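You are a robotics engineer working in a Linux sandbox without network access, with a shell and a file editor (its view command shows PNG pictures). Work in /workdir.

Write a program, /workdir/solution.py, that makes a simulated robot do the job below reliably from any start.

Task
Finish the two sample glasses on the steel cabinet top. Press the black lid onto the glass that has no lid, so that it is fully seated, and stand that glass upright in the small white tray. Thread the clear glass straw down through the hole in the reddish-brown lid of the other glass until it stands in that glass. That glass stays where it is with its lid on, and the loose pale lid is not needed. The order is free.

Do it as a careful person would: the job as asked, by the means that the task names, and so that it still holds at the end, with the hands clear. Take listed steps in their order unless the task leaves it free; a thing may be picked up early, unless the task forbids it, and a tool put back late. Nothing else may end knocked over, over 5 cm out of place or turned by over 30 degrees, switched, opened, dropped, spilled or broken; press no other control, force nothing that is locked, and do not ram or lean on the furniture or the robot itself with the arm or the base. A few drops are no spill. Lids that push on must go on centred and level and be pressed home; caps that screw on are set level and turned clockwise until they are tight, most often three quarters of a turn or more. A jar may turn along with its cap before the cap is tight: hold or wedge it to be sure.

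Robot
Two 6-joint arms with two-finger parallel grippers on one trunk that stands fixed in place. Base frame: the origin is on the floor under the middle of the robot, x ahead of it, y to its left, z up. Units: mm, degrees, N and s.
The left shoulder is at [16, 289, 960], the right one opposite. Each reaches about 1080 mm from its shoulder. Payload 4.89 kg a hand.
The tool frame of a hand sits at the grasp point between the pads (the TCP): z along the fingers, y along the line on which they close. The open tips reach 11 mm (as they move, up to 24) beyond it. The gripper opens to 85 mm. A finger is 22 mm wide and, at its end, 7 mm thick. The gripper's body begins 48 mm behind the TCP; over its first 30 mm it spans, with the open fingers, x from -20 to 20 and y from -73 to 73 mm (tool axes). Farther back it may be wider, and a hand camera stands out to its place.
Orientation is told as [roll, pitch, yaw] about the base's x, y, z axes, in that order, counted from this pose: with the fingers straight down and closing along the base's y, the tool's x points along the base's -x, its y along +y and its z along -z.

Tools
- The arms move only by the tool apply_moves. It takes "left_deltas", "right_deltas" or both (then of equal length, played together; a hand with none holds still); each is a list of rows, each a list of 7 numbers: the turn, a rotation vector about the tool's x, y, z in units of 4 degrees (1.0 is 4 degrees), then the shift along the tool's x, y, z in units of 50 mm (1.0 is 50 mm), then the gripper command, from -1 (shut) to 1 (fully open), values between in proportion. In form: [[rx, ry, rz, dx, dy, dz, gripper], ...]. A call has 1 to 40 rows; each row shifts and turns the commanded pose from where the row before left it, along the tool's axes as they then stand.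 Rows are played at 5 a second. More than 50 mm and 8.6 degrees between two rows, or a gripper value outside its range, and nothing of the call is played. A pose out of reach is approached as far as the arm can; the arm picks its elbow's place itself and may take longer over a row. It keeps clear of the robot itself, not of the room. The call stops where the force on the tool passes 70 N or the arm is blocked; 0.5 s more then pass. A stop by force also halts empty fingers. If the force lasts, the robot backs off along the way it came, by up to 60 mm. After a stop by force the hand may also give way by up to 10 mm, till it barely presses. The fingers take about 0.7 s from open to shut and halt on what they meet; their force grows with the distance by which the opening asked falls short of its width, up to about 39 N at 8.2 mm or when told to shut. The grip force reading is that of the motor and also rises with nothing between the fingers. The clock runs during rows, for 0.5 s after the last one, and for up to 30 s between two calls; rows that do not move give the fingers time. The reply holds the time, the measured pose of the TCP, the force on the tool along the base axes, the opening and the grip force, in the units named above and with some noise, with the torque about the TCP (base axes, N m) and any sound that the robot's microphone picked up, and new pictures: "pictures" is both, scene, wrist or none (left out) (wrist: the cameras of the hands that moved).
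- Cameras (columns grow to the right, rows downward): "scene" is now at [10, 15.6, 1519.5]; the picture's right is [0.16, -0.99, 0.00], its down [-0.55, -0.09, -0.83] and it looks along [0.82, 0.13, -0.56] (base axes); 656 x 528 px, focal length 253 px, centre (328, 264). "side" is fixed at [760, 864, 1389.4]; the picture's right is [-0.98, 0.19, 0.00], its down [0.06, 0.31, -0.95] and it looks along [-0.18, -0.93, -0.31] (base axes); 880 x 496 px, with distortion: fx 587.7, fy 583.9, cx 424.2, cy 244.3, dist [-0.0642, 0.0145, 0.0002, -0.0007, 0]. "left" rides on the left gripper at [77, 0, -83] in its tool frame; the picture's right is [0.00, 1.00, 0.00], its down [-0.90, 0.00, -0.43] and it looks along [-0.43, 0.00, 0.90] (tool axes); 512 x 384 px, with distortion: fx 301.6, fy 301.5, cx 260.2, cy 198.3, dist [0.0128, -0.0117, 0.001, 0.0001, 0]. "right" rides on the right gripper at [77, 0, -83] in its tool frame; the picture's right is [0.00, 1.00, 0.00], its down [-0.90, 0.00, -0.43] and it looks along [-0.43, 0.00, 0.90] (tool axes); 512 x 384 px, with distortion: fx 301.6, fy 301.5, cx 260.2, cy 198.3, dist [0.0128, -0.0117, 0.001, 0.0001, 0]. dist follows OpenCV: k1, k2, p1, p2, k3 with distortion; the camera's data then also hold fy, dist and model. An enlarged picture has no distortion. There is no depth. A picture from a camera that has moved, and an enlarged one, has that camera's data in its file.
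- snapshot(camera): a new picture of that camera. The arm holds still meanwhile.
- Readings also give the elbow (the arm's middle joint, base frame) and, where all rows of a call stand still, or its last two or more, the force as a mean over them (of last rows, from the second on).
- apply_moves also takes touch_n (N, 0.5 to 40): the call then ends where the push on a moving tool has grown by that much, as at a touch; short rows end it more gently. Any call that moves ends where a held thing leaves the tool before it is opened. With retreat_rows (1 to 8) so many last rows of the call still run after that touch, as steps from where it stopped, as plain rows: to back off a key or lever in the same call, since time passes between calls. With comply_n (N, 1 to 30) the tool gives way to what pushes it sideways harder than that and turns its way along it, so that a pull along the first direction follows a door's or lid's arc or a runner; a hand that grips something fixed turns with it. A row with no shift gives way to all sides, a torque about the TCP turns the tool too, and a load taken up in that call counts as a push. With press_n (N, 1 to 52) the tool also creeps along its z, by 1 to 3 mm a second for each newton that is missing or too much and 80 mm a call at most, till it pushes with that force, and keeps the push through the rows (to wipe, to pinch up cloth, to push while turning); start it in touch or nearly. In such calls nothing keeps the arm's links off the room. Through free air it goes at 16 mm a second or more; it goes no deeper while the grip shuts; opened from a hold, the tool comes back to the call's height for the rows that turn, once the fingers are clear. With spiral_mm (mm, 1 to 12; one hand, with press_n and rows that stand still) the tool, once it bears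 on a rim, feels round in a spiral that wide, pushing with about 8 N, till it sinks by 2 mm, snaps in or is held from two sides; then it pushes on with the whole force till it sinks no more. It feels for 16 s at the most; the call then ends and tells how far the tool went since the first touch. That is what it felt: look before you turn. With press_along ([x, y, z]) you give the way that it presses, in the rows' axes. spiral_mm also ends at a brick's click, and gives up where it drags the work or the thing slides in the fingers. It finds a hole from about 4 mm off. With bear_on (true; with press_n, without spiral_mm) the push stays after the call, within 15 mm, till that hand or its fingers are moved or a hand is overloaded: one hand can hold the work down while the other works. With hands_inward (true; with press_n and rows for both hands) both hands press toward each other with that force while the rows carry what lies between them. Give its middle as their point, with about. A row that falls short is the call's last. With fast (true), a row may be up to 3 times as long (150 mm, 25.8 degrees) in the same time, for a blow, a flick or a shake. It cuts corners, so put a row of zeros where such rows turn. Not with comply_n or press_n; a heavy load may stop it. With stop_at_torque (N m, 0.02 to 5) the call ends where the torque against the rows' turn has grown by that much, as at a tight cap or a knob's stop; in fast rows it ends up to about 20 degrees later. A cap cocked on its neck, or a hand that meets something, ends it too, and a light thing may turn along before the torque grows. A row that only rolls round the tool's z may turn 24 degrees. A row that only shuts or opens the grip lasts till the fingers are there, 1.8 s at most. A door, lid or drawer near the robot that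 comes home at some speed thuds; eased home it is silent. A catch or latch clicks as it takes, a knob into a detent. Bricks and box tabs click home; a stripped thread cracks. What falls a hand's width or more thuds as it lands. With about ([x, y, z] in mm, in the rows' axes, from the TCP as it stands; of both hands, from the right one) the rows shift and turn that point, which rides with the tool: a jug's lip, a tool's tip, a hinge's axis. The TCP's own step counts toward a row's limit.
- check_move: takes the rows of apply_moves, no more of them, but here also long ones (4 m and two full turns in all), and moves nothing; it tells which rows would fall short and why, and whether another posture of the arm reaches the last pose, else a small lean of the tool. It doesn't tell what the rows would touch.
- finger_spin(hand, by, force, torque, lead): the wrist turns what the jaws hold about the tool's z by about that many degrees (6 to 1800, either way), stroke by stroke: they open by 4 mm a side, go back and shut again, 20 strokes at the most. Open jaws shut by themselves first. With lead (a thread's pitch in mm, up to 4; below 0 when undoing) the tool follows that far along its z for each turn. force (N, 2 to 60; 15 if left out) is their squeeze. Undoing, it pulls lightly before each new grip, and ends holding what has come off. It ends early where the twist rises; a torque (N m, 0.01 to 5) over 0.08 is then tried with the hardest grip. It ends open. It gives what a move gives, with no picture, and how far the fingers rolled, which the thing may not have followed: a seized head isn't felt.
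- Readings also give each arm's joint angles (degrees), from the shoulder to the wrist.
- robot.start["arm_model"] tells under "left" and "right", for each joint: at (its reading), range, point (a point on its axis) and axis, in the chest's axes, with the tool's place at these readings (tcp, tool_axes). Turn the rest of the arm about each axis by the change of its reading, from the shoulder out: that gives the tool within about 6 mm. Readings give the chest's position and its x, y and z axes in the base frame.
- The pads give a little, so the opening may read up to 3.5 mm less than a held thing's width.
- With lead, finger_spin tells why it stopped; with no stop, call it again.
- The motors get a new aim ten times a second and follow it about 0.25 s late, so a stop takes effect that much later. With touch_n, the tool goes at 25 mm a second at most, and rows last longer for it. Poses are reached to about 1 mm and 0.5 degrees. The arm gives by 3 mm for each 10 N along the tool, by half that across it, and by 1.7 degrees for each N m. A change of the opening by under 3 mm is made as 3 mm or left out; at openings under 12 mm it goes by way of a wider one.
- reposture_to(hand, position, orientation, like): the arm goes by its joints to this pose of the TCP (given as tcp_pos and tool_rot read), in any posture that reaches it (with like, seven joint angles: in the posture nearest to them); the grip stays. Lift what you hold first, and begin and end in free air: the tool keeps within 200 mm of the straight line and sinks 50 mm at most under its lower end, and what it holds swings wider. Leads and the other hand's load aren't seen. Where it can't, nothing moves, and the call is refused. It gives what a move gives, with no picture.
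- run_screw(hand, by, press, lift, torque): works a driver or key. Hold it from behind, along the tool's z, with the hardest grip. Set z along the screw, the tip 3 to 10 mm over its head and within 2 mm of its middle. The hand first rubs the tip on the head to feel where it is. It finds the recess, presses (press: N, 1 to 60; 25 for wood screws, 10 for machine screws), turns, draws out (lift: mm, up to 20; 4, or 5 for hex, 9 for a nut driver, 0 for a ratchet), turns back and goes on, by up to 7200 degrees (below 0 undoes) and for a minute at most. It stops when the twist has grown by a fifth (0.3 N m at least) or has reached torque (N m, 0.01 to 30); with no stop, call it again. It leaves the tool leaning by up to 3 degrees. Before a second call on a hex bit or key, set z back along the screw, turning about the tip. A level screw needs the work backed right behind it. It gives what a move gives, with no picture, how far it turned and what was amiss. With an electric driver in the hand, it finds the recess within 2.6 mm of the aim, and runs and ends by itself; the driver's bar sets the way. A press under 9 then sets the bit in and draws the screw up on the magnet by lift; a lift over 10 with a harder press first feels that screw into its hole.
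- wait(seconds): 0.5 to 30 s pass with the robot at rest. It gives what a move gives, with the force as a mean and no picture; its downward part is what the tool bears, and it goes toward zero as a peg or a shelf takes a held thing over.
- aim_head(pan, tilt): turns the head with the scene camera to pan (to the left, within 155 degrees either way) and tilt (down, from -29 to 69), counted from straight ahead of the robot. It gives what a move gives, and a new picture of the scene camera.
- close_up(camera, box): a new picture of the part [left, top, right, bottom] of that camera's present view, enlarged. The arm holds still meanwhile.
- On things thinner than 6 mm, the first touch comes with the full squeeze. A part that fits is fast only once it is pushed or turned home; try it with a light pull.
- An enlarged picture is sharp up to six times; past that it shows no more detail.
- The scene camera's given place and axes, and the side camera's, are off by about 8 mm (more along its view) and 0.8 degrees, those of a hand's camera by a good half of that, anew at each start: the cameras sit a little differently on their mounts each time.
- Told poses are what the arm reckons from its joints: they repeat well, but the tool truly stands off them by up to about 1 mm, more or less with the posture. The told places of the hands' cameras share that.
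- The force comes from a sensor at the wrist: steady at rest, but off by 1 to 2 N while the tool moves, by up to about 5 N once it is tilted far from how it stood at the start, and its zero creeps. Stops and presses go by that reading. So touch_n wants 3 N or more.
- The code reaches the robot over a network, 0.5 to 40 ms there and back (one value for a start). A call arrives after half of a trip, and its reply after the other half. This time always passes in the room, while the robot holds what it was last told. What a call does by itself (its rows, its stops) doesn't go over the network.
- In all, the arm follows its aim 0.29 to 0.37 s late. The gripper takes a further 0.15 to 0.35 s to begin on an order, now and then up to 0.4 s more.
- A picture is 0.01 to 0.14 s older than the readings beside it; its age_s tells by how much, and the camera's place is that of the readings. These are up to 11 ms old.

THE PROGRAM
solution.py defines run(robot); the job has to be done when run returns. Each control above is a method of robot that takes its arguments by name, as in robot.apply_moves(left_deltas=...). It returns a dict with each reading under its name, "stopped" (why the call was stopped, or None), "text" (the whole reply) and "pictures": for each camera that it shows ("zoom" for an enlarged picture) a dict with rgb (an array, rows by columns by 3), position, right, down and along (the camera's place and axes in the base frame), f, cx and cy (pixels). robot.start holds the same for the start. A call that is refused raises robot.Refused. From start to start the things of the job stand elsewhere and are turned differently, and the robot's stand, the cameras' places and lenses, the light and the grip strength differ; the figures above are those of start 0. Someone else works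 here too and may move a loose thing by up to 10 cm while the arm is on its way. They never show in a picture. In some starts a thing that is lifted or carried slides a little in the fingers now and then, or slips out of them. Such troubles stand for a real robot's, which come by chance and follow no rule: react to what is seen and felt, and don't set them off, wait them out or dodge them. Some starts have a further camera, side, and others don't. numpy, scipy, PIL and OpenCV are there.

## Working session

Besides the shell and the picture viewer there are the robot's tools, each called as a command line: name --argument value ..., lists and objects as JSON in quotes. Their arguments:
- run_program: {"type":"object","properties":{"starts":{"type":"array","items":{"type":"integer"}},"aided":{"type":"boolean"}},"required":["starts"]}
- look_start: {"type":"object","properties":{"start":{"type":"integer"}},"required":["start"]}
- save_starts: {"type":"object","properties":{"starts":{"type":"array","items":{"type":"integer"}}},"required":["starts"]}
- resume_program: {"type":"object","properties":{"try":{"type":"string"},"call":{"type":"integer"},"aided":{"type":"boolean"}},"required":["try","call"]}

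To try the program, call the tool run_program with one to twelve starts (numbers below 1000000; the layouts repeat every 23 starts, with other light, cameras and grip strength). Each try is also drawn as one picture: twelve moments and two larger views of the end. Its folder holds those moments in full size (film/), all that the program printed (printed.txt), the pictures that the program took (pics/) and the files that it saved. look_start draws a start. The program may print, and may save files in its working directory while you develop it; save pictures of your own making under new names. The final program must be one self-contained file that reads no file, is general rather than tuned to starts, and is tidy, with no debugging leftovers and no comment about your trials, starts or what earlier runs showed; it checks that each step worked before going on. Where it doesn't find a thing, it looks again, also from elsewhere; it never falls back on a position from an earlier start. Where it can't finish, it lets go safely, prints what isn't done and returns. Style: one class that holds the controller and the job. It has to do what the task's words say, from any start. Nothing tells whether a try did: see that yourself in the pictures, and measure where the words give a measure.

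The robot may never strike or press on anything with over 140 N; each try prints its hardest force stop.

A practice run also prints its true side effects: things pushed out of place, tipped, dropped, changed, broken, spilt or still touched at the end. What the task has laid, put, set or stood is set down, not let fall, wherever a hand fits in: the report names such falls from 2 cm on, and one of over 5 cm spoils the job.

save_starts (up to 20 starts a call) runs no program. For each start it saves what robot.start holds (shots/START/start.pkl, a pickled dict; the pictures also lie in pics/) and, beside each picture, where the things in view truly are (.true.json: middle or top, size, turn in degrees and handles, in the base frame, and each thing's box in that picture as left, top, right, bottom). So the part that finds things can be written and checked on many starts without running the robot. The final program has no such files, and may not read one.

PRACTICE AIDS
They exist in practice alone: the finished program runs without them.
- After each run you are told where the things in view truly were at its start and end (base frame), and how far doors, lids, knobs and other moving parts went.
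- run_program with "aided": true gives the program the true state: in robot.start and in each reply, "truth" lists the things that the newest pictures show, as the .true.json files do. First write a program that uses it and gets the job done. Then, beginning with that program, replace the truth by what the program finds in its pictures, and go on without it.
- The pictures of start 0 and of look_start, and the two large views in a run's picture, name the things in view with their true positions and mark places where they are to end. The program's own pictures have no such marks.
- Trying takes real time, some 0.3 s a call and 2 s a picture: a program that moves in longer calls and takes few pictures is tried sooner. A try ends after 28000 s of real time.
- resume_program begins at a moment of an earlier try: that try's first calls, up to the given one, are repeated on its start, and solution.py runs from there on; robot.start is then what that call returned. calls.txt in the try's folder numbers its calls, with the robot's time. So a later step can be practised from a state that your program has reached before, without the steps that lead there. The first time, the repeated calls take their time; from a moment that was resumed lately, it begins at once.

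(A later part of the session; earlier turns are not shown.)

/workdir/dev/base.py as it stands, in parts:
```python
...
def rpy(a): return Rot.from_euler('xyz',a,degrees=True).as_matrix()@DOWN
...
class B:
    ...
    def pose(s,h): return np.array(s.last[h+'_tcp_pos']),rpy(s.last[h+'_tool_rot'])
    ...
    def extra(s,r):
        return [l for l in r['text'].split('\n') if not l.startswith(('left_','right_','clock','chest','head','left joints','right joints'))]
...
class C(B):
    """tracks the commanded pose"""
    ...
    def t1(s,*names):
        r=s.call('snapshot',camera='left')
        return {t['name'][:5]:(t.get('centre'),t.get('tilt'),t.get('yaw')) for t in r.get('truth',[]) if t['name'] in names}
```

```bash
cd /workdir; d=$(ls -d runs/*|tail -1); cut -c1-260 $d/printed.txt
```

```text
12 10 -90 -4 0 [-0.38  4.24 12.03] [10.1, 0.2, 0.1] [0.4, 0.0, -0.7] [0.0, 0.05, 0.0] [] None [([601.0, 50.0, 985.0], 0, 148.0), ([600.0, 53.0, 1079.0], 10, 148.0)]
2 10 -90 -4 0 [0.02 4.14 2.33] [10.1, 0.2, 0.1] [1.0, 0.4, -1.0] [-0.06, 0.17, 0.02] [] None [([601.0, 50.0, 985.0], 0, 148.0), ([600.0, 53.0, 1069.0], 10, 148.0)]
2 10 -90 3 0 [ 0.15 -1.66  2.35] [10.4, 0.1, 0.2] [0.5, 4.7, -0.4] [0.21, 0.02, 0.01] [] None [([601.0, 49.0, 985.0], 0, 148.0), ([601.0, 47.0, 1069.0], 10, 148.0)]
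-3 10 -90 3.5 0 [ 0.11 -1.93 -0.66] [10.2, 0.2, 0.2] [-0.5, 6.5, 4.2] [0.07, 0.05, 0.02] [] None [([601.0, 48.0, 985.0], 1, 148.0), ([601.0, 47.0, 1066.0], 10, 148.0)]
-3 4 -90 3 0 [ 0.23 -1.13 -0.63] [4.5, -0.1, 0.1] [-0.1, 2.5, 3.0] [0.39, -0.09, -0.01] [] None [([601.0, 49.0, 985.0], 0, 148.0), ([601.0, 48.0, 1066.0], 4, 148.0)]
-3 1.2 -90 3 0 [ 0.4  -1.37 -0.19] [1.7, 0.0, 0.1] [-1.0, 4.9, 4.7] [0.28, -0.09, -0.07] [] None [([601.0, 49.0, 985.0], 0, 148.0), ([601.0, 48.0, 1066.0], 2, 148.0)]
-3.5 1.2 -90 3 3 [ 0.41 -1.48 -0.19] [1.4, -0.1, 2.7] [-2.0, 4.7, 6.1] [0.35, -0.09, -0.12] [] None [([601.0, 49.0, 985.0], 0, 148.0), ([601.0, 49.0, 1066.0], 1, 150.0)]
-3.5 1.2 -90 3 6 [ 0.32 -1.34 -0.39] [1.5, -0.2, 5.5] [-0.9, 4.6, 3.7] [0.19, 0.04, -0.3] [] None [([601.0, 49.0, 985.0], 0, 148.0), ([601.0, 49.0, 1066.0], 1, 153.0)]
-3.5 1.2 -90 3 9 [ 0.54 -1.07 -0.49] [1.4, -0.3, 7.9] [-0.8, 4.5, 3.6] [0.21, -0.08, -0.45] [] None [([600.0, 49.0, 985.0], 0, 149.0), ([600.0, 49.0, 1066.0], 1, 154.0)]
-3.5 1.2 -90 3 12 [ 0.69 -1.45 -0.39] [1.4, -0.5, 10.7] [0.4, 5.8, 3.9] [0.32, 0.08, -0.6] [] None [([600.0, 49.0, 985.0], 0, 149.0), ([600.0, 48.0, 1066.0], 2, 154.0)]
-3.5 1.2 -90 3 15 [ 0.25 -1.51 -0.69] [1.5, -0.5, 13.7] [0.8, 6.8, 3.8] [0.18, 0.05, -0.76] [] None [([600.0, 49.0, 985.0], 0, 149.0), ([600.0, 48.0, 1066.0], 2, 155.0)]
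-3.5 1.2 -90 3 18 [ 0.14 -1.28 -0.99] [1.3, -0.5, 16.2] [-0.3, 4.9, 3.6] [0.32, 0.01, -0.9] [] None [([600.0, 49.0, 985.0], 0, 150.0), ([599.0, 48.0, 1066.0], 2, 156.0)]
-3.5 1.2 -90 3 21 [ 0.35 -1.47 -1.29] [1.3, -0.6, 19.4] [-0.8, 6.2, 3.8] [0.21, 0.08, -0.94] [] None [([600.0, 49.0, 985.0], 0, 150.0), ([599.0, 48.0, 1066.0], 2, 156.0)]
-3.5 1.2 -90 3 24 [-0.02 -1.37 -1.49] [1.6, -0.6, 22.3] [0.2, 5.1, 1.8] [0.07, 0.12, -0.91] [] None [([600.0, 49.0, 985.0], 0, 150.0), ([599.0, 48.0, 1066.0], 3, 156.0)]
-3.5 1.2 -90 3 27 [ 0.12 -1.52 -2.09] [1.5, -0.5, 25.9] [-0.4, 4.0, 2.3] [0.14, 0.05, -0.58] [] None [([600.0, 49.0, 985.0], 0, 150.0), ([600.0, 48.0, 1066.0], 3, 155.0)]
-3.5 1.2 -90 3 30 [ 0.23 -1.2  -2.29] [1.5, -0.6, 28.6] [-0.4, 3.5, 3.0] [0.23, 0.03, -0.73] [] None [([600.0, 49.0, 985.0], 0, 150.0), ([600.0, 48.0, 1066.0], 3, 156.0)]
-3.5 1.2 -90 3 33 [-0.03 -1.17 -2.49] [1.5, -0.8, 31.2] [-0.7, 3.9, 2.5] [0.21, -0.01, -0.9] [] None [([600.0, 49.0, 985.0], 1, 150.0), ([599.0, 48.0, 1066.0], 3, 156.0)]
-3.5 1.2 -90 3 36 [ 0.02 -1.54 -2.59] [1.2, -0.9, 35.0] [-0.4, 3.1, -0.2] [0.18, -0.02, -0.52] [] None [([600.0, 49.0, 985.0], 1, 150.0), ([600.0, 48.0, 1066.0], 3, 158.0)]
-5 0 -90 0 36 [ 0.02 -0.13 -2.4 ] [-0.1, 0.0, 35.3] [0.8, -1.4, 3.8] [0.16, 0.04, -0.28] [] None [([600.0, 50.0, 985.0], 0, 149.0), ([600.0, 50.0, 1066.0], 2, 158.0)]
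-7 0 -90 0 36 [ 0.25 -0.31 -2.5 ] [-0.1, -0.1, 35.4] [0.4, -0.1, 7.5] [0.17, 0.0, -0.21] [] None [([600.0, 50.0, 985.0], 0, 149.0), ([600.0, 50.0, 1066.0], 2, 158.0)]
-10 0 -90 0 36 [ 0.36 -0.36 -2.7 ] [0.0, -0.2, 35.5] [-0.4, -0.3, 13.9] [0.26, 0.15, -0.1] [] None [([600.0, 50.0, 985.0], 0, 149.0), ([600.0, 50.0, 1066.0], 2, 158.0)]
-13 0 -90 0 36 [ 0.25 -0.48 -3.6 ] [-0.4, -0.2, 35.5] [-1.5, -1.5, 16.8] [0.1, -0.02, -0.2] [] None [([600.0, 50.0, 985.0], 0, 149.0), ([600.0, 50.0, 1065.0], 3, 158.0)]
```

```bash
cd /workdir; cat > dev/e1.py <<'E'
import io,contextlib
def run(robot):
    b=C(robot); b.g={'left':-1,'right':-1}
    G=np.array([600,50,0.]); R=rpy([0,0,0]); a=np.array([0,0,21.3])
    z0=b.pose('left')[0][2]
    b.cmd['left']=(G+[0,0,1079],R)
    N=('dark bamboo lid','dark-lidded drinking glass')
    def q(f,*a,**k):
        with contextlib.redirect_stdout(io.StringIO()): return f(*a,**k)
    def mv(z,yaw=0,dy=0.8,step=0.5):
        Rk=rpy([0,0,yaw])
        r0=q(b.line,'left',G+[0,dy,z],Rk,step=step,turn=1); r=q(b.still,'left',3)
        print(z,yaw,r['left_tcp_pos'],r['left_tool_rot'],r['left_wrist_force'],r['left_wrist_torque'],b.extra(r0),b.extra(r),list(b.t1(*N).values()))
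        return r0
    mv(1079)
    for z in (1079,1079.7,1080.3,1080.9,1081.5):
        for yaw in (4,8,12,16,8,0): mv(z,yaw)
        print('down'); mv(z-3.5); mv(z)
E
cat dev/base.py dev/e1.py > solution.py
```

```text
(no output)
```

resume_program --try "runs/019_start8" --call 22 --aided true

```text
start 8: the program ran to its end; ended at 151 s after 123 calls; force stops 0; side effects: lidded glass is still touched; lidded glass/cap is still touched; picture: runs/041_start8/film.png
truly, at the start (base frame, mm): drinking glass middle [447.0, 127.0, 985.0], turned 84.0 degrees; white weighing tray top [595.0, 222.0, 913.0], turned 132.0 degrees; glass straw middle [682.0, -226.0, 915.0], turned -3.0 degrees; dark-lidded drinking glass middle [600.0, 50.0, 985.0], turned 148.0 degrees; dark bamboo lid middle [600.0, 50.0, 1058.0], turned 148.0 degrees; black plastic lid middle [460.0, -35.0, 927.0], turned -45.0 degrees
truly, at the end (base frame, mm): drinking glass middle [447.0, 127.0, 985.0], turned 84.0 degrees; white weighing tray top [595.0, 222.0, 913.0], turned 132.0 degrees; glass straw middle [682.0, -226.0, 915.0], turned -3.0 degrees; dark-lidded drinking glass middle [601.0, 50.0, 985.0], turned 148.0 degrees; dark bamboo lid middle [601.0, 50.0, 1067.0], turned 150.0 degrees; black plastic lid middle [460.0, -35.0, 927.0], turned -45.0 degrees; weighing tray middle [595.0, 222.0, 917.0], turned 132.0 degrees; top supply cabinet drawer middle [618.0, 89.0, 779.0], slid to 0.0 (shut 0.0, open 475.0); second supply cabinet drawer middle [618.0, 89.0, 635.0], slid to 0.0 (shut 0.0, open 475.0); bamboo lid middle [976.0, 71.0, 919.0], turned -45.0 degrees
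truly, parts that move: top supply cabinet drawer slides from 0 (shut) to 475 (open) mm: 0 at the start, 0 to 0 on the way, 0 at the end; second supply cabinet drawer slides from 0 (shut) to 475 (open) mm: 0 at the start, 0 to 0 on the way, 0 at the end
 148.0), ([601.0, 50.0, 1067.0], 0, 154.0)]
1080.9 8 [600.1, 49.8, 1081.0] [-0.1, 0.0, 8.1] [0.0, -0.5, -1.3] [0.04, 0.02, -0.01] [] [] [([601.0, 50.0, 985.0], 0, 148.0), ([601.0, 50.0, 1067.0], 0, 158.0)]
1080.9 12 [600.1, 49.8, 1080.8] [-0.1, 0.0, 12.0] [0.5, -0.4, -1.2] [0.05, 0.08, 0.0] [] [] [([601.0, 50.0, 985.0], 0, 148.0), ([601.0, 50.0, 1067.0], 0, 162.0)]
1080.9 16 [600.1, 49.8, 1080.7] [-0.1, 0.0, 16.0] [0.0, -0.9, -1.0] [0.13, 0.0, -0.01] [] [] [([601.0, 50.0, 985.0], 0, 148.0), ([601.0, 50.0, 1067.0], 0, 166.0)]
1080.9 8 [600.2, 49.8, 1081.0] [-0.1, 0.0, 7.9] [-0.4, 0.0, -1.4] [-0.02, -0.05, 0.0] [] [] [([601.0, 50.0, 985.0], 0, 148.0), ([601.0, 50.0, 1067.0], 0, 158.0)]
1080.9 0 [600.2, 49.7, 1081.6] [-0.1, 0.0, 0.0] [-0.4, 0.1, -1.1] [-0.02, -0.05, -0.03] [] [] [([601.0, 50.0, 985.0], 0, 148.0), ([601.0, 50.0, 1068.0], 0, 150.0)]
down
1077.4 0 [600.1, 49.5, 1080.2] [-0.2, -0.1, 0.0] [-0.9, 0.4, 5.8] [-0.01, -0.17, -0.03] [] [] [([600.0, 50.0, 985.0], 0, 148.0), ([601.0, 50.0, 1067.0], 0, 150.0)]
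1080.9 0 [600.1, 49.8, 1081.3] [-0.1, 0.0, 0.0] [-0.4, 0.2, -0.9] [-0.04, -0.05, -0.01] [] [] [([601.0, 50.0, 985.0], 0, 148.0), ([601.0, 50.0, 1067.0], 0, 150.0)]
1081.5 4 [600.1, 49.9, 1081.9] [-0.1, 0.0, 4.0] [-0.5, -0.3, -0.9] [0.02, -0.05, -0.01] [] [] [([601.0, 50.0, 985.0], 0, 148.0), ([601.0, 50.0, 1068.0], 0, 154.0)]
1081.5 8 [600.1, 49.9, 1081.6] [-0.1, 0.0, 8.0] [-0.1, 0.2, -0.8] [-0.04, -0.02, 0.0] [] [] [([601.0, 50.0, 985.0], 0, 148.0), ([601.0, 50.0, 1068.0], 0, 158.0)]
1081.5 12 [600.1, 49.9, 1081.4] [-0.1, 0.0, 12.0] [-0.3, 0.4, -1.2] [-0.08, -0.06, 0.01] [] [] [([601.0, 50.0, 985.0], 0, 148.0), ([601.0, 50.0, 1068.0], 0, 162.0)]
1081.5 16 [600.2, 49.7, 1081.3] [-0.1, 0.0, 15.9] [0.0, -0.2, -0.5] [0.02, 0.01, -0.01] [] [] [([601.0, 50.0, 985.0], 0, 148.0), ([601.0, 50.0, 1068.0], 0, 166.0)]
1081.5 8 [600.3, 49.7, 1081.8] [-0.2, 0.0, 8.2] [-0.4, -0.1, -0.9] [0.0, -0.04, -0.01] [] [] [([601.0, 50.0, 985.0], 0, 148.0), ([601.0, 50.0, 1068.0], 0, 158.0)]
1081.5 0 [600.3, 49.7, 1081.4] [-0.2, 0.0, 0.0] [-0.3, -0.2, -0.6] [0.04, -0.02, 0.0] [] [] [([601.0, 50.0, 985.0], 0, 148.0), ([601.0, 50.0, 1068.0], 0, 150.0)]
down
1078.0 0 [600.2, 49.7, 1080.1] [-0.2, -0.1, 0.0] [-0.4, 0.6, 4.8] [-0.06, 0.07, -0.03] [] [] [([601.0, 50.0, 985.0], 0, 148.0), ([601.0, 50.0, 1067.0], 0, 150.0)]
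1081.5 0 [600.0, 49.9, 1081.1] [-0.2, 0.0, 0.0] [-0.3, 0.1, -0.7] [-0.02, -0.04, 0.0] [] [] [([601.0, 50.0, 985.0], 0, 148.0), ([601.0, 50.0, 1067.0], 0, 150.0)]
```

```bash
cd /workdir; d=$(ls -d runs/*|tail -1); cut -c1-260 $d/printed.txt
```

```text
1079 0 [600.1, 50.0, 1077.6] [0.2, 0.0, 0.1] [-0.3, 1.5, -4.9] [-0.03, -0.01, 0.01] [] [] [([600.0, 50.0, 985.0], 0, 148.0), ([600.0, 50.0, 1064.0], 0, 148.0)]
1079 4 [600.1, 50.2, 1078.5] [-0.2, 0.0, 3.8] [-0.4, 0.1, -2.5] [0.07, -0.05, -0.03] [] [] [([601.0, 50.0, 985.0], 0, 148.0), ([601.0, 50.0, 1065.0], 0, 152.0)]
1079 8 [600.0, 50.3, 1078.9] [-0.2, 0.0, 7.8] [0.3, 0.4, -0.9] [-0.05, 0.04, -0.01] [] [] [([601.0, 50.0, 985.0], 0, 148.0), ([601.0, 50.0, 1065.0], 0, 156.0)]
1079 12 [600.0, 50.3, 1078.8] [-0.2, 0.0, 11.8] [-0.6, -0.6, -1.9] [0.07, -0.11, -0.05] [] [] [([600.0, 50.0, 985.0], 0, 148.0), ([600.0, 50.0, 1065.0], 0, 160.0)]
1079 16 [600.0, 50.3, 1078.7] [-0.2, 0.0, 16.0] [-0.2, -0.1, -1.1] [-0.02, -0.07, -0.03] [] [] [([600.0, 50.0, 985.0], 0, 148.0), ([600.0, 50.0, 1065.0], 0, 164.0)]
1079 8 [600.1, 50.3, 1078.7] [-0.2, 0.0, 7.9] [0.3, -0.2, -0.4] [0.02, 0.03, 0.0] [] [] [([601.0, 50.0, 985.0], 0, 148.0), ([601.0, 50.0, 1065.0], 0, 156.0)]
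1079 0 [600.1, 50.4, 1078.7] [-0.2, 0.0, 0.2] [0.1, -0.4, -0.6] [0.04, -0.02, 0.04] [] [] [([601.0, 50.0, 985.0], 0, 148.0), ([601.0, 50.0, 1065.0], 0, 148.0)]
down
1075.5 0 [599.9, 50.4, 1077.3] [-0.2, -0.1, 0.1] [0.0, 0.1, 3.2] [-0.01, -0.02, 0.02] [] [] [([601.0, 50.0, 985.0], 0, 148.0), ([601.0, 50.0, 1064.0], 0, 148.0)]
1079 0 [599.9, 50.4, 1077.9] [-0.2, 0.0, 0.1] [0.4, 0.0, -5.0] [-0.05, 0.03, 0.02] [] [] [([601.0, 50.0, 985.0], 0, 148.0), ([601.0, 50.0, 1064.0], 0, 148.0)]
1079.7 4 [600.0, 50.5, 1079.1] [-0.2, 0.0, 3.9] [-0.2, -0.7, -3.4] [0.14, -0.02, 0.0] [] [] [([601.0, 50.0, 985.0], 0, 148.0), ([601.0, 50.0, 1065.0], 0, 152.0)]
1079.7 8 [600.1, 50.3, 1079.8] [-0.2, 0.1, 7.9] [-0.6, -0.1, -0.6] [0.05, -0.05, -0.03] [] [] [([601.0, 50.0, 985.0], 0, 148.0), ([601.0, 50.0, 1066.0], 0, 156.0)]
1079.7 12 [600.1, 50.3, 1079.7] [-0.1, 0.1, 11.8] [0.0, 0.5, -1.1] [-0.07, -0.01, -0.05] [] [] [([601.0, 50.0, 985.0], 0, 148.0), ([601.0, 50.0, 1066.0], 0, 160.0)]
1079.7 16 [600.0, 50.3, 1079.6] [-0.1, 0.1, 15.9] [0.2, -0.4, -1.3] [0.04, -0.02, -0.04] [] [] [([600.0, 50.0, 985.0], 0, 148.0), ([600.0, 50.0, 1066.0], 0, 164.0)]
1079.7 8 [600.1, 50.3, 1079.5] [-0.2, 0.1, 7.9] [-0.7, -0.3, -1.3] [0.02, -0.13, 0.03] [] [] [([601.0, 50.0, 985.0], 0, 148.0), ([601.0, 50.0, 1066.0], 0, 156.0)]
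1079.7 0 [600.1, 50.4, 1079.5] [-0.2, 0.1, 0.1] [-0.4, 0.4, -0.7] [-0.07, -0.05, 0.03] [] [] [([601.0, 50.0, 985.0], 0, 148.0), ([601.0, 50.0, 1066.0], 0, 148.0)]
down
1076.2 0 [600.2, 50.4, 1078.1] [-0.2, 0.0, 0.1] [0.0, 0.5, 3.2] [-0.09, -0.03, 0.01] [] [] [([601.0, 50.0, 985.0], 0, 148.0), ([601.0, 50.0, 1064.0], 0, 148.0)]
1079.7 0 [600.2, 50.4, 1078.8] [-0.2, 0.1, 0.1] [-0.2, 0.1, -4.7] [-0.07, -0.01, 0.0] [] [] [([601.0, 50.0, 985.0], 0, 148.0), ([601.0, 50.0, 1065.0], 0, 148.0)]
1080.3 4 [600.0, 50.4, 1079.6] [-0.2, 0.1, 3.9] [-0.6, -1.1, -3.3] [0.15, -0.05, -0.02] [] [] [([601.0, 50.0, 985.0], 0, 148.0), ([601.0, 50.0, 1066.0], 0, 152.0)]
1080.3 8 [600.2, 50.3, 1080.3] [-0.2, 0.1, 8.0] [-0.3, -0.1, -0.5] [0.03, 0.02, 0.0] [] [] [([601.0, 50.0, 985.0], 0, 148.0), ([601.0, 50.0, 1067.0], 0, 156.0)]
1080.3 12 [600.2, 50.2, 1080.3] [-0.2, 0.1, 11.8] [0.2, -0.1, -1.3] [0.0, 0.04, -0.03] [] [] [([601.0, 50.0, 985.0], 0, 148.0), ([601.0, 50.0, 1067.0], 0, 160.0)]
1080.3 16 [600.3, 50.1, 1080.2] [-0.2, 0.0, 15.9] [0.1, -0.6, -1.4] [0.08, 0.01, -0.01] [] [] [([601.0, 50.0, 985.0], 0, 148.0), ([601.0, 50.0, 1066.0], 0, 164.0)]
1080.3 8 [600.3, 50.1, 1080.2] [-0.3, 0.1, 9.7] [-0.4, -0.7, -0.7] [0.02, -0.05, 0.94] [] [] [([601.0, 50.0, 985.0], 0, 146.0), ([601.0, 50.0, 1066.0], 0, 157.0)]
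1080.3 0 [600.1, 49.8, 1080.1] [-0.1, 0.0, -0.1] [0.1, -0.5, -1.0] [0.07, 0.02, 0.02] [] [] [([601.0, 50.0, 985.0], 0, 148.0), ([601.0, 50.0, 1067.0], 0, 150.0)]
down
1076.8 0 [600.2, 49.3, 1080.4] [-0.2, -0.1, -0.1] [0.0, -0.3, 5.4] [0.03, -0.05, -0.02] [] [] [([600.0, 50.0, 985.0], 0, 148.0), ([601.0, 50.0, 1067.0], 0, 150.0)]
1080.3 0 [600.1, 49.7, 1080.4] [-0.1, 0.0, -0.1] [0.3, -0.3, -1.5] [0.02, 0.04, 0.02] [] [] [([601.0, 50.0, 985.0], 0, 148.0), ([601.0, 50.0, 1067.0], 0, 150.0)]
1080.9 4 [600.1, 49.8, 1081.2] [-0.1, 0.0, 3.9] [-0.4, -0.1, -1.0] [0.0, -0.06, 0.0] [] [] [([601.0, 50.0, 985.0], 0, 148.0), ([601.0, 50.0, 1067.0], 0, 154.0)]
1080.9 8 [600.1, 49.8, 1081.0] [-0.1, 0.0, 8.1] [0.0, -0.5, -1.3] [0.04, 0.02, -0.01] [] [] [([601.0, 50.0, 985.0], 0, 148.0), ([601.0, 50.0, 1067.0], 0, 158.0)]
1080.9 12 [600.1, 49.8, 1080.8] [-0.1, 0.0, 12.0] [0.5, -0.4, -1.2] [0.05, 0.08, 0.0] [] [] [([601.0, 50.0, 985.0], 0, 148.0), ([601.0, 50.0, 1067.0], 0, 162.0)]
1080.9 16 [600.1, 49.8, 1080.7] [-0.1, 0.0, 16.0] [0.0, -0.9, -1.0] [0.13, 0.0, -0.01] [] [] [([601.0, 50.0, 985.0], 0, 148.0), ([601.0, 50.0, 1067.0], 0, 166.0)]
1080.9 8 [600.2, 49.8, 1081.0] [-0.1, 0.0, 7.9] [-0.4, 0.0, -1.4] [-0.02, -0.05, 0.0] [] [] [([601.0, 50.0, 985.0], 0, 148.0), ([601.0, 50.0, 1067.0], 0, 158.0)]
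1080.9 0 [600.2, 49.7, 1081.6] [-0.1, 0.0, 0.0] [-0.4, 0.1, -1.1] [-0.02, -0.05, -0.03] [] [] [([601.0, 50.0, 985.0], 0, 148.0), ([601.0, 50.0, 1068.0], 0, 150.0)]
down
1077.4 0 [600.1, 49.5, 1080.2] [-0.2, -0.1, 0.0] [-0.9, 0.4, 5.8] [-0.01, -0.17, -0.03] [] [] [([600.0, 50.0, 985.0], 0, 148.0), ([601.0, 50.0, 1067.0], 0, 150.0)]
1080.9 0 [600.1, 49.8, 1081.3] [-0.1, 0.0, 0.0] [-0.4, 0.2, -0.9] [-0.04, -0.05, -0.01] [] [] [([601.0, 50.0, 985.0], 0, 148.0), ([601.0, 50.0, 1067.0], 0, 150.0)]
1081.5 4 [600.1, 49.9, 1081.9] [-0.1, 0.0, 4.0] [-0.5, -0.3, -0.9] [0.02, -0.05, -0.01] [] [] [([601.0, 50.0, 985.0], 0, 148.0), ([601.0, 50.0, 1068.0], 0, 154.0)]
1081.5 8 [600.1, 49.9, 1081.6] [-0.1, 0.0, 8.0] [-0.1, 0.2, -0.8] [-0.04, -0.02, 0.0] [] [] [([601.0, 50.0, 985.0], 0, 148.0), ([601.0, 50.0, 1068.0], 0, 158.0)]
1081.5 12 [600.1, 49.9, 1081.4] [-0.1, 0.0, 12.0] [-0.3, 0.4, -1.2] [-0.08, -0.06, 0.01] [] [] [([601.0, 50.0, 985.0], 0, 148.0), ([601.0, 50.0, 1068.0], 0, 162.0)]
1081.5 16 [600.2, 49.7, 1081.3] [-0.1, 0.0, 15.9] [0.0, -0.2, -0.5] [0.02, 0.01, -0.01] [] [] [([601.0, 50.0, 985.0], 0, 148.0), ([601.0, 50.0, 1068.0], 0, 166.0)]
1081.5 8 [600.3, 49.7, 1081.8] [-0.2, 0.0, 8.2] [-0.4, -0.1, -0.9] [0.0, -0.04, -0.01] [] [] [([601.0, 50.0, 985.0], 0, 148.0), ([601.0, 50.0, 1068.0], 0, 158.0)]
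1081.5 0 [600.3, 49.7, 1081.4] [-0.2, 0.0, 0.0] [-0.3, -0.2, -0.6] [0.04, -0.02, 0.0] [] [] [([601.0, 50.0, 985.0], 0, 148.0), ([601.0, 50.0, 1068.0], 0, 150.0)]
down
1078.0 0 [600.2, 49.7, 1080.1] [-0.2, -0.1, 0.0] [-0.4, 0.6, 4.8] [-0.06, 0.07, -0.03] [] [] [([601.0, 50.0, 985.0], 0, 148.0), ([601.0, 50.0, 1067.0], 0, 150.0)]
1081.5 0 [600.0, 49.9, 1081.1] [-0.2, 0.0, 0.0] [-0.3, 0.1, -0.7] [-0.02, -0.04, 0.0] [] [] [([601.0, 50.0, 985.0], 0, 148.0), ([601.0, 50.0, 1067.0], 0, 150.0)]
```

```bash
cd /workdir; cat dev/base.py; echo ------; cat dev/h1.py; echo -----; cat dev/e1.py; ls runs | tail -50
```

```text
import numpy as np, cv2, pickle, time
from scipy.spatial.transform import Rotation as Rot
np.set_printoptions(precision=2,suppress=True,linewidth=160)
DOWN=np.diag([-1.,1,-1])
def rpy(a): return Rot.from_euler('xyz',a,degrees=True).as_matrix()@DOWN
def proj(p,P):
    d=np.asarray(P,float)-p['position']; x=d@p['right']; y=d@p['down']; z=d@p['along']
    x=x/z;y=y/z
    if 'dist' in p and p['dist'] is not None:
        k1,k2,p1,p2,k3=p['dist']; r=x*x+y*y; g=1+k1*r+k2*r*r+k3*r**3
        x,y=x*g+2*p1*x*y+p2*(r+2*x*x),y*g+p1*(r+2*y*y)+2*p2*x*y
    return np.stack([p['f']*x+p['cx'],p.get('fy',p['f'])*y+p['cy']],-1)
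class B:
    def __init__(s,robot):
        s.r=robot; s.last=robot.start; s.g={'left':1.,'right':1.}; s.log=[]; s.pics=dict(robot.start['pictures'])
        s.truth={t['name']:t for t in robot.start.get('truth',[])} if not isinstance(robot.start.get('truth'),dict) else robot.start['truth']
    def call(s,name,**k):
        t=time.time(); r=getattr(s.r,name)(**k)
        if 'left_tcp_pos' in r: s.last=r
        s.log.append((name,k,r)); s.dt=time.time()-t
        s.pics.update(r.get('pictures') or {})
        return r
    def pose(s,h): return np.array(s.last[h+'_tcp_pos']),rpy(s.last[h+'_tool_rot'])
    def rows(s,h,p,R,g=None,step=40,turn=7):
        p0,R0=s.pose(h); p=np.array(p,float)
        if g is not None: s.g[h]=g
        rv=Rot.from_matrix(R0.T@R).as_rotvec()
        n=int(max(1,np.ceil(np.linalg.norm(p-p0)/step),np.ceil(np.degrees(np.linalg.norm(rv))/turn)))
        out=[]
        for i in range(n):
            Ri=R0@Rot.from_rotvec(rv*i/n).as_matrix()
            out.append([*(np.degrees(rv)/n/4),*(Ri.T@(p-p0)/n/50),s.g[h]])
        return [[float(x) for x in r] for r in out]
    def go(s,h,p,R,g=None,step=40,turn=7,**k):
        rows=s.rows(h,p,R,g,step,turn)
        for i in range(0,len(rows),40):
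            r=s.call('apply_moves',**{h+'_deltas':rows[i:i+40]},**k)
            if r['stopped']: break
        p1,R1=s.pose(h)
        print(h,'go',np.array(p,float),'err',p1-p,round(np.degrees(Rot.from_matrix(R1.T@R).magnitude()),2),'F',r[h+'_wrist_force'],'w',r[h+'_grip_width'],r[h+'_grip_force'],'stop',r['stopped'],'t',r['clock'],round(s.dt,1))
        return r
    def grip(s,h,g):
        s.g[h]=g
        r=s.call('apply_moves',**{h+'_deltas':[[0,0,0,0,0,0,g]]*3})
        print(h,'grip',g,r[h+'_grip_width'],r[h+'_grip_force'],r[h+'_wrist_force'])
        return r
    def zoom(s,cam,P,rad,fresh=True):
        p=s.call('snapshot',camera=cam)['pictures'][cam] if fresh else s.pics[cam]
        c=proj(p,P); r=rad*p['f']/((np.array(P)-p['position'])@p['along'])
        H,W=p['rgb'].shape[:2]
        box=[max(0,c[0]-r*W/H),max(0,c[1]-r),min(W,c[0]+r*W/H),min(H,c[1]+r)]
        r=s.call('close_up',camera=cam,box=[int(b) for b in box]); z=r['pictures']['zoom']
        print('zoom',cam,np.array(box),z['rgb'].shape,z['f'],z['cx'],z['cy'],round(s.dt,1))
        return z
    def save(s): pickle.dump((s.r.start,s.log),open('log.pkl','wb'))
    def tr(s,*names):
        r=s.call('snapshot',camera='side')
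        for t in r.get('truth',[]):
            if t['name'] in names: print('   TRUE',t['name'],t.get('centre'),'tilt',t.get('tilt'),'yaw',t.get('yaw'),t.get('foot_top_z'))
    def still(s,h,n=3,**k):
        r=s.call('apply_moves',**{h+'_deltas':[[0,0,0,0,0,0,s.g[h]]]*n},**k)
        print(h,'still',k,r[h+'_tcp_pos'],r[h+'_tool_rot'],'F',r[h+'_wrist_force'],r[h+'_wrist_torque'],'w',r[h+'_grip_width'],r[h+'_grip_force'],'stop',r['stopped'],'t',r['clock'],s.extra(r))
        return r
    def extra(s,r):
        return [l for l in r['text'].split('\n') if not l.startswith(('left_','right_','clock','chest','head','left joints','right joints'))]
    def fine(s,h,p,R,tol=0.25,n=6):
        p=np.array(p,float)
        for i in range(n):
            rows=s.rows(h,p,R); r=s.call('apply_moves',**{h+'_deltas':rows})
            p1,R1=s.pose(h); e=np.degrees(Rot.from_matrix(R1.T@R).magnitude())
            print('  fine',p1-p,round(e,2))
            if np.linalg.norm((p1-p)[:2])<tol and e<0.3: break
class C(B):
    """tracks the commanded pose"""
    def __init__(s,robot):
        super().__init__(robot); s.cmd={h:B.pose(s,h) for h in ('left','right')}
    def sync(s,h): s.cmd[h]=B.pose(s,h)
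    def path(s,h,poses,**k):
        p0,R0=s.cmd[h]; rows=[]
        for p,R in poses:
            rv=Rot.from_matrix(R0.T@R).as_rotvec()
            rows.append([float(x) for x in [*(np.degrees(rv)/4),*(R0.T@(p-p0)/50),s.g[h]]]); p0,R0=np.array(p,float),R
        r=s.call('apply_moves',**{h+'_deltas':rows},**k); s.cmd[h]=(p0,R0)
        p1,R1=s.pose(h)
        print(h,'path',p1,'err',p1-p0,round(np.degrees(Rot.from_matrix(R1.T@R0).magnitude()),2),'F',r[h+'_wrist_force'],r[h+'_wrist_torque'],'w',r[h+'_grip_width'],'stop',(r['stopped'] or '')[:60],'t',r['clock'])
        if r['stopped']: s.sync(h)
        return r
    def line(s,h,p,R,step=40,turn=7,about=np.zeros(3),**k):
        p0,R0=s.cmd[h]; p=np.array(p,float)
        rv=Rot.from_matrix(R0.T@R).as_rotvec()
        n=int(max(1,np.ceil(np.linalg.norm(p-p0)/step),np.ceil(np.degrees(np.linalg.norm(rv))/turn)))
        a0,a1=p0+R0@about,p+R@about
        poses=[]
        for i in range(1,n+1):
            Ri=R0@Rot.from_rotvec(rv*i/n).as_matrix(); poses.append((a0+(a1-a0)*i/n-Ri@about,Ri))
        for i in range(0,n,40):
            r=s.path(h,poses[i:i+40],**k)
            if r['stopped']: break
        return r
    def t1(s,*names):
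        r=s.call('snapshot',camera='left')
        return {t['name'][:5]:(t.get('centre'),t.get('tilt'),t.get('yaw')) for t in r.get('truth',[]) if t['name'] in names}
------
import io,contextlib
def run(robot):
    b=C(robot); b.g={'left':-1,'right':-1}
    G=np.array([447.5,127,0.]); a=np.array([0,0,27.])
    Rk=rpy([10,0,0]); b.cmd['left']=(G+[-0.5,-3,1061]-Rk@a,Rk)
    N=('black plastic lid','drinking glass')
    def q(f,*a,**k):
        with contextlib.redirect_stdout(io.StringIO()): return f(*a,**k)
    def mv(z,th=0,be=-90,push=0,yaw=0,pr=True,step=1):
        u=np.array([np.cos(np.radians(be)),np.sin(np.radians(be)),0])
        Rk=Rot.from_rotvec(np.cross([0,0,1],u)*np.radians(th)).as_matrix()@rpy([0,0,yaw])
        r0=q(b.line,'left',G+[0,0.7,1059+z]+u*push-Rk@a,Rk,step=step,turn=1,about=a); r=q(b.still,'left',3)
        p,Rm=b.pose('left')
        if pr: print(z,th,be,push,yaw,p+Rm@a-G-[0,0,1059],r['left_tool_rot'],r['left_wrist_force'],r['left_wrist_torque'],b.extra(r0),r0['stopped'],list(b.t1(*N).values()))
        return r0
-----
import io,contextlib
def run(robot):
    b=C(robot); b.g={'left':-1,'right':-1}
    G=np.array([600,50,0.]); R=rpy([0,0,0]); a=np.array([0,0,21.3])
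    z0=b.pose('left')[0][2]
    b.cmd['left']=(G+[0,0,1079],R)
    N=('dark bamboo lid','dark-lidded drinking glass')
    def q(f,*a,**k):
        with contextlib.redirect_stdout(io.StringIO()): return f(*a,**k)
    def mv(z,yaw=0,dy=0.8,step=0.5):
        Rk=rpy([0,0,yaw])
        r0=q(b.line,'left',G+[0,dy,z],Rk,step=step,turn=1); r=q(b.still,'left',3)
        print(z,yaw,r['left_tcp_pos'],r['left_tool_rot'],r['left_wrist_force'],r['left_wrist_torque'],b.extra(r0),b.extra(r),list(b.t1(*N).values()))
        return r0
    mv(1079)
    for z in (1079,1079.7,1080.3,1080.9,1081.5):
        for yaw in (4,8,12,16,8,0): mv(z,yaw)
        print('down'); mv(z-3.5); mv(z)
003_start0
004_start0
005_start0
006_start0
007_start0
008_start0
009_start0
010_start0
011_start0
012_start0
013_start0
014_start0
015_start0
016_start0
017_start0
018_start8
019_start8
020_start8
021_start8
022_start8
023_start0
024_start8
025_start31
025_start54
026_start54
027_start8
028_start8
029_start8
030_start54
031_start8
032_start8
033_start8
034_start8
035_start8
036_start8
037_start8
038_start8
039_start8
040_start8
041_start8
```

```bash
cd /workdir; cat runs/027_start8/calls.txt | head -40; cat shots/8/pics/*scene*.true.json | head -120
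```

```text
1 1.9 s apply_moves
2 3.9 s apply_moves
3 5.9 s apply_moves
4 7.5 s apply_moves
5 9.8 s apply_moves
6 11.6 s apply_moves
7 13.2 s apply_moves
8 16.5 s apply_moves
9 17.9 s apply_moves
10 19.7 s apply_moves
11 22.0 s apply_moves
12 23.6 s apply_moves
13 25.0 s apply_moves
14 25.1 s snapshot
15 27.1 s apply_moves
16 28.5 s apply_moves
17 28.6 s snapshot
18 29.8 s apply_moves
19 31.2 s apply_moves
20 31.2 s snapshot
21 32.5 s apply_moves
22 33.9 s apply_moves
23 33.9 s snapshot
24 35.0 s apply_moves
25 36.4 s apply_moves
26 36.4 s snapshot
27 37.3 s apply_moves
28 38.7 s apply_moves
29 38.7 s snapshot
30 39.6 s apply_moves
31 41.0 s apply_moves
32 41.0 s snapshot
33 41.9 s apply_moves
34 43.3 s apply_moves
35 43.3 s snapshot
36 44.2 s apply_moves
37 45.6 s apply_moves
38 45.6 s snapshot
39 46.5 s apply_moves
40 47.9 s apply_moves
{"time_s": 0.0, "things": [{"name": "drinking glass", "centre": [447.0, 127.0, 985.0], "size": [72.0, 70.0, 148.0], "yaw": 84.0, "tilt": 0, "foot_top_z": [911.0, 1059.0], "box": [264, 215, 300, 278]}, {"name": "white weighing tray", "top": [595.0, 222.0, 913.0], "size": [116.0, 86.0], "yaw": 132.0}, {"name": "glass straw", "centre": [682.0, -226.0, 915.0], "size": [200.0, 8.0, 8.0], "yaw": -3.0, "tilt": 0, "foot_top_z": [911.0, 919.0], "box": [409, 191, 417, 236]}, {"name": "dark-lidded drinking glass", "centre": [600.0, 50.0, 985.0], "size": [72.0, 70.0, 148.0], "yaw": 148.0, "tilt": 0, "foot_top_z": [911.0, 1059.0], "box": [306, 188, 334, 235]}, {"name": "dark bamboo lid", "centre": [600.0, 50.0, 1058.0], "size": [70.0, 70.0, 15.0], "yaw": 148.0, "tilt": 0, "foot_top_z": [1050.0, 1065.0], "box": [306, 174, 334, 193]}, {"name": "black plastic lid", "centre": [460.0, -35.0, 927.0], "size": [75.0, 75.0, 33.0], "yaw": -45.0, "tilt": 0, "foot_top_z":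 [911.0, 944.0], "box": [336, 248, 366, 276]}]}
```

```bash
cd /workdir; cat > dev/e1.py <<'EOF'
import io,contextlib
def run(robot):
    b=C(robot); b.g={'left':-1,'right':-1}
    G=np.array([600,50,0.]); R=rpy([0,0,0]); a=np.array([0,0,21.3])
    b.cmd['left']=(G+[0,0,1079],R)
    N=('dark bamboo lid','dark-lidded drinking glass')
    def q(f,*a,**k):
        with contextlib.redirect_stdout(io.StringIO()): return f(*a,**k)
    def mv(z,dx=0,dy=0.8,step=0.5,n=5):
        r0=q(b.line,'left',G+[dx,dy,z],R,step=step,turn=1); r=q(b.still,'left',n)
        print(z,dx,dy,r['left_tcp_pos'],r['left_tool_rot'],r['left_wrist_force'],r['left_wrist_torque'],'R',r['right_tcp_pos'],r['right_wrist_force'],b.extra(r0),b.extra(r))
        return r0
    mv(1077)
    for dy in (1.3,1.8,2.3,2.8,2.3,1.8,1.3,0.8,0.3,-0.2,-0.7,-1.2,-0.7,-0.2,0.3,0.8): mv(1077,0,dy)
    print()
    for dx in (0.5,1,1.5,2,1.5,1,0.5,0,-0.5,-1,-1.5,-2,-1.5,-1,-0.5,0): mv(1077,dx,0.8)
    for z in (1080.5,1081.5,1082.5,1085):
        print(); mv(z); mv(1078); mv(1076)
EOF
cat dev/base.py dev/e1.py > solution.py
```

```text
(no output)
```

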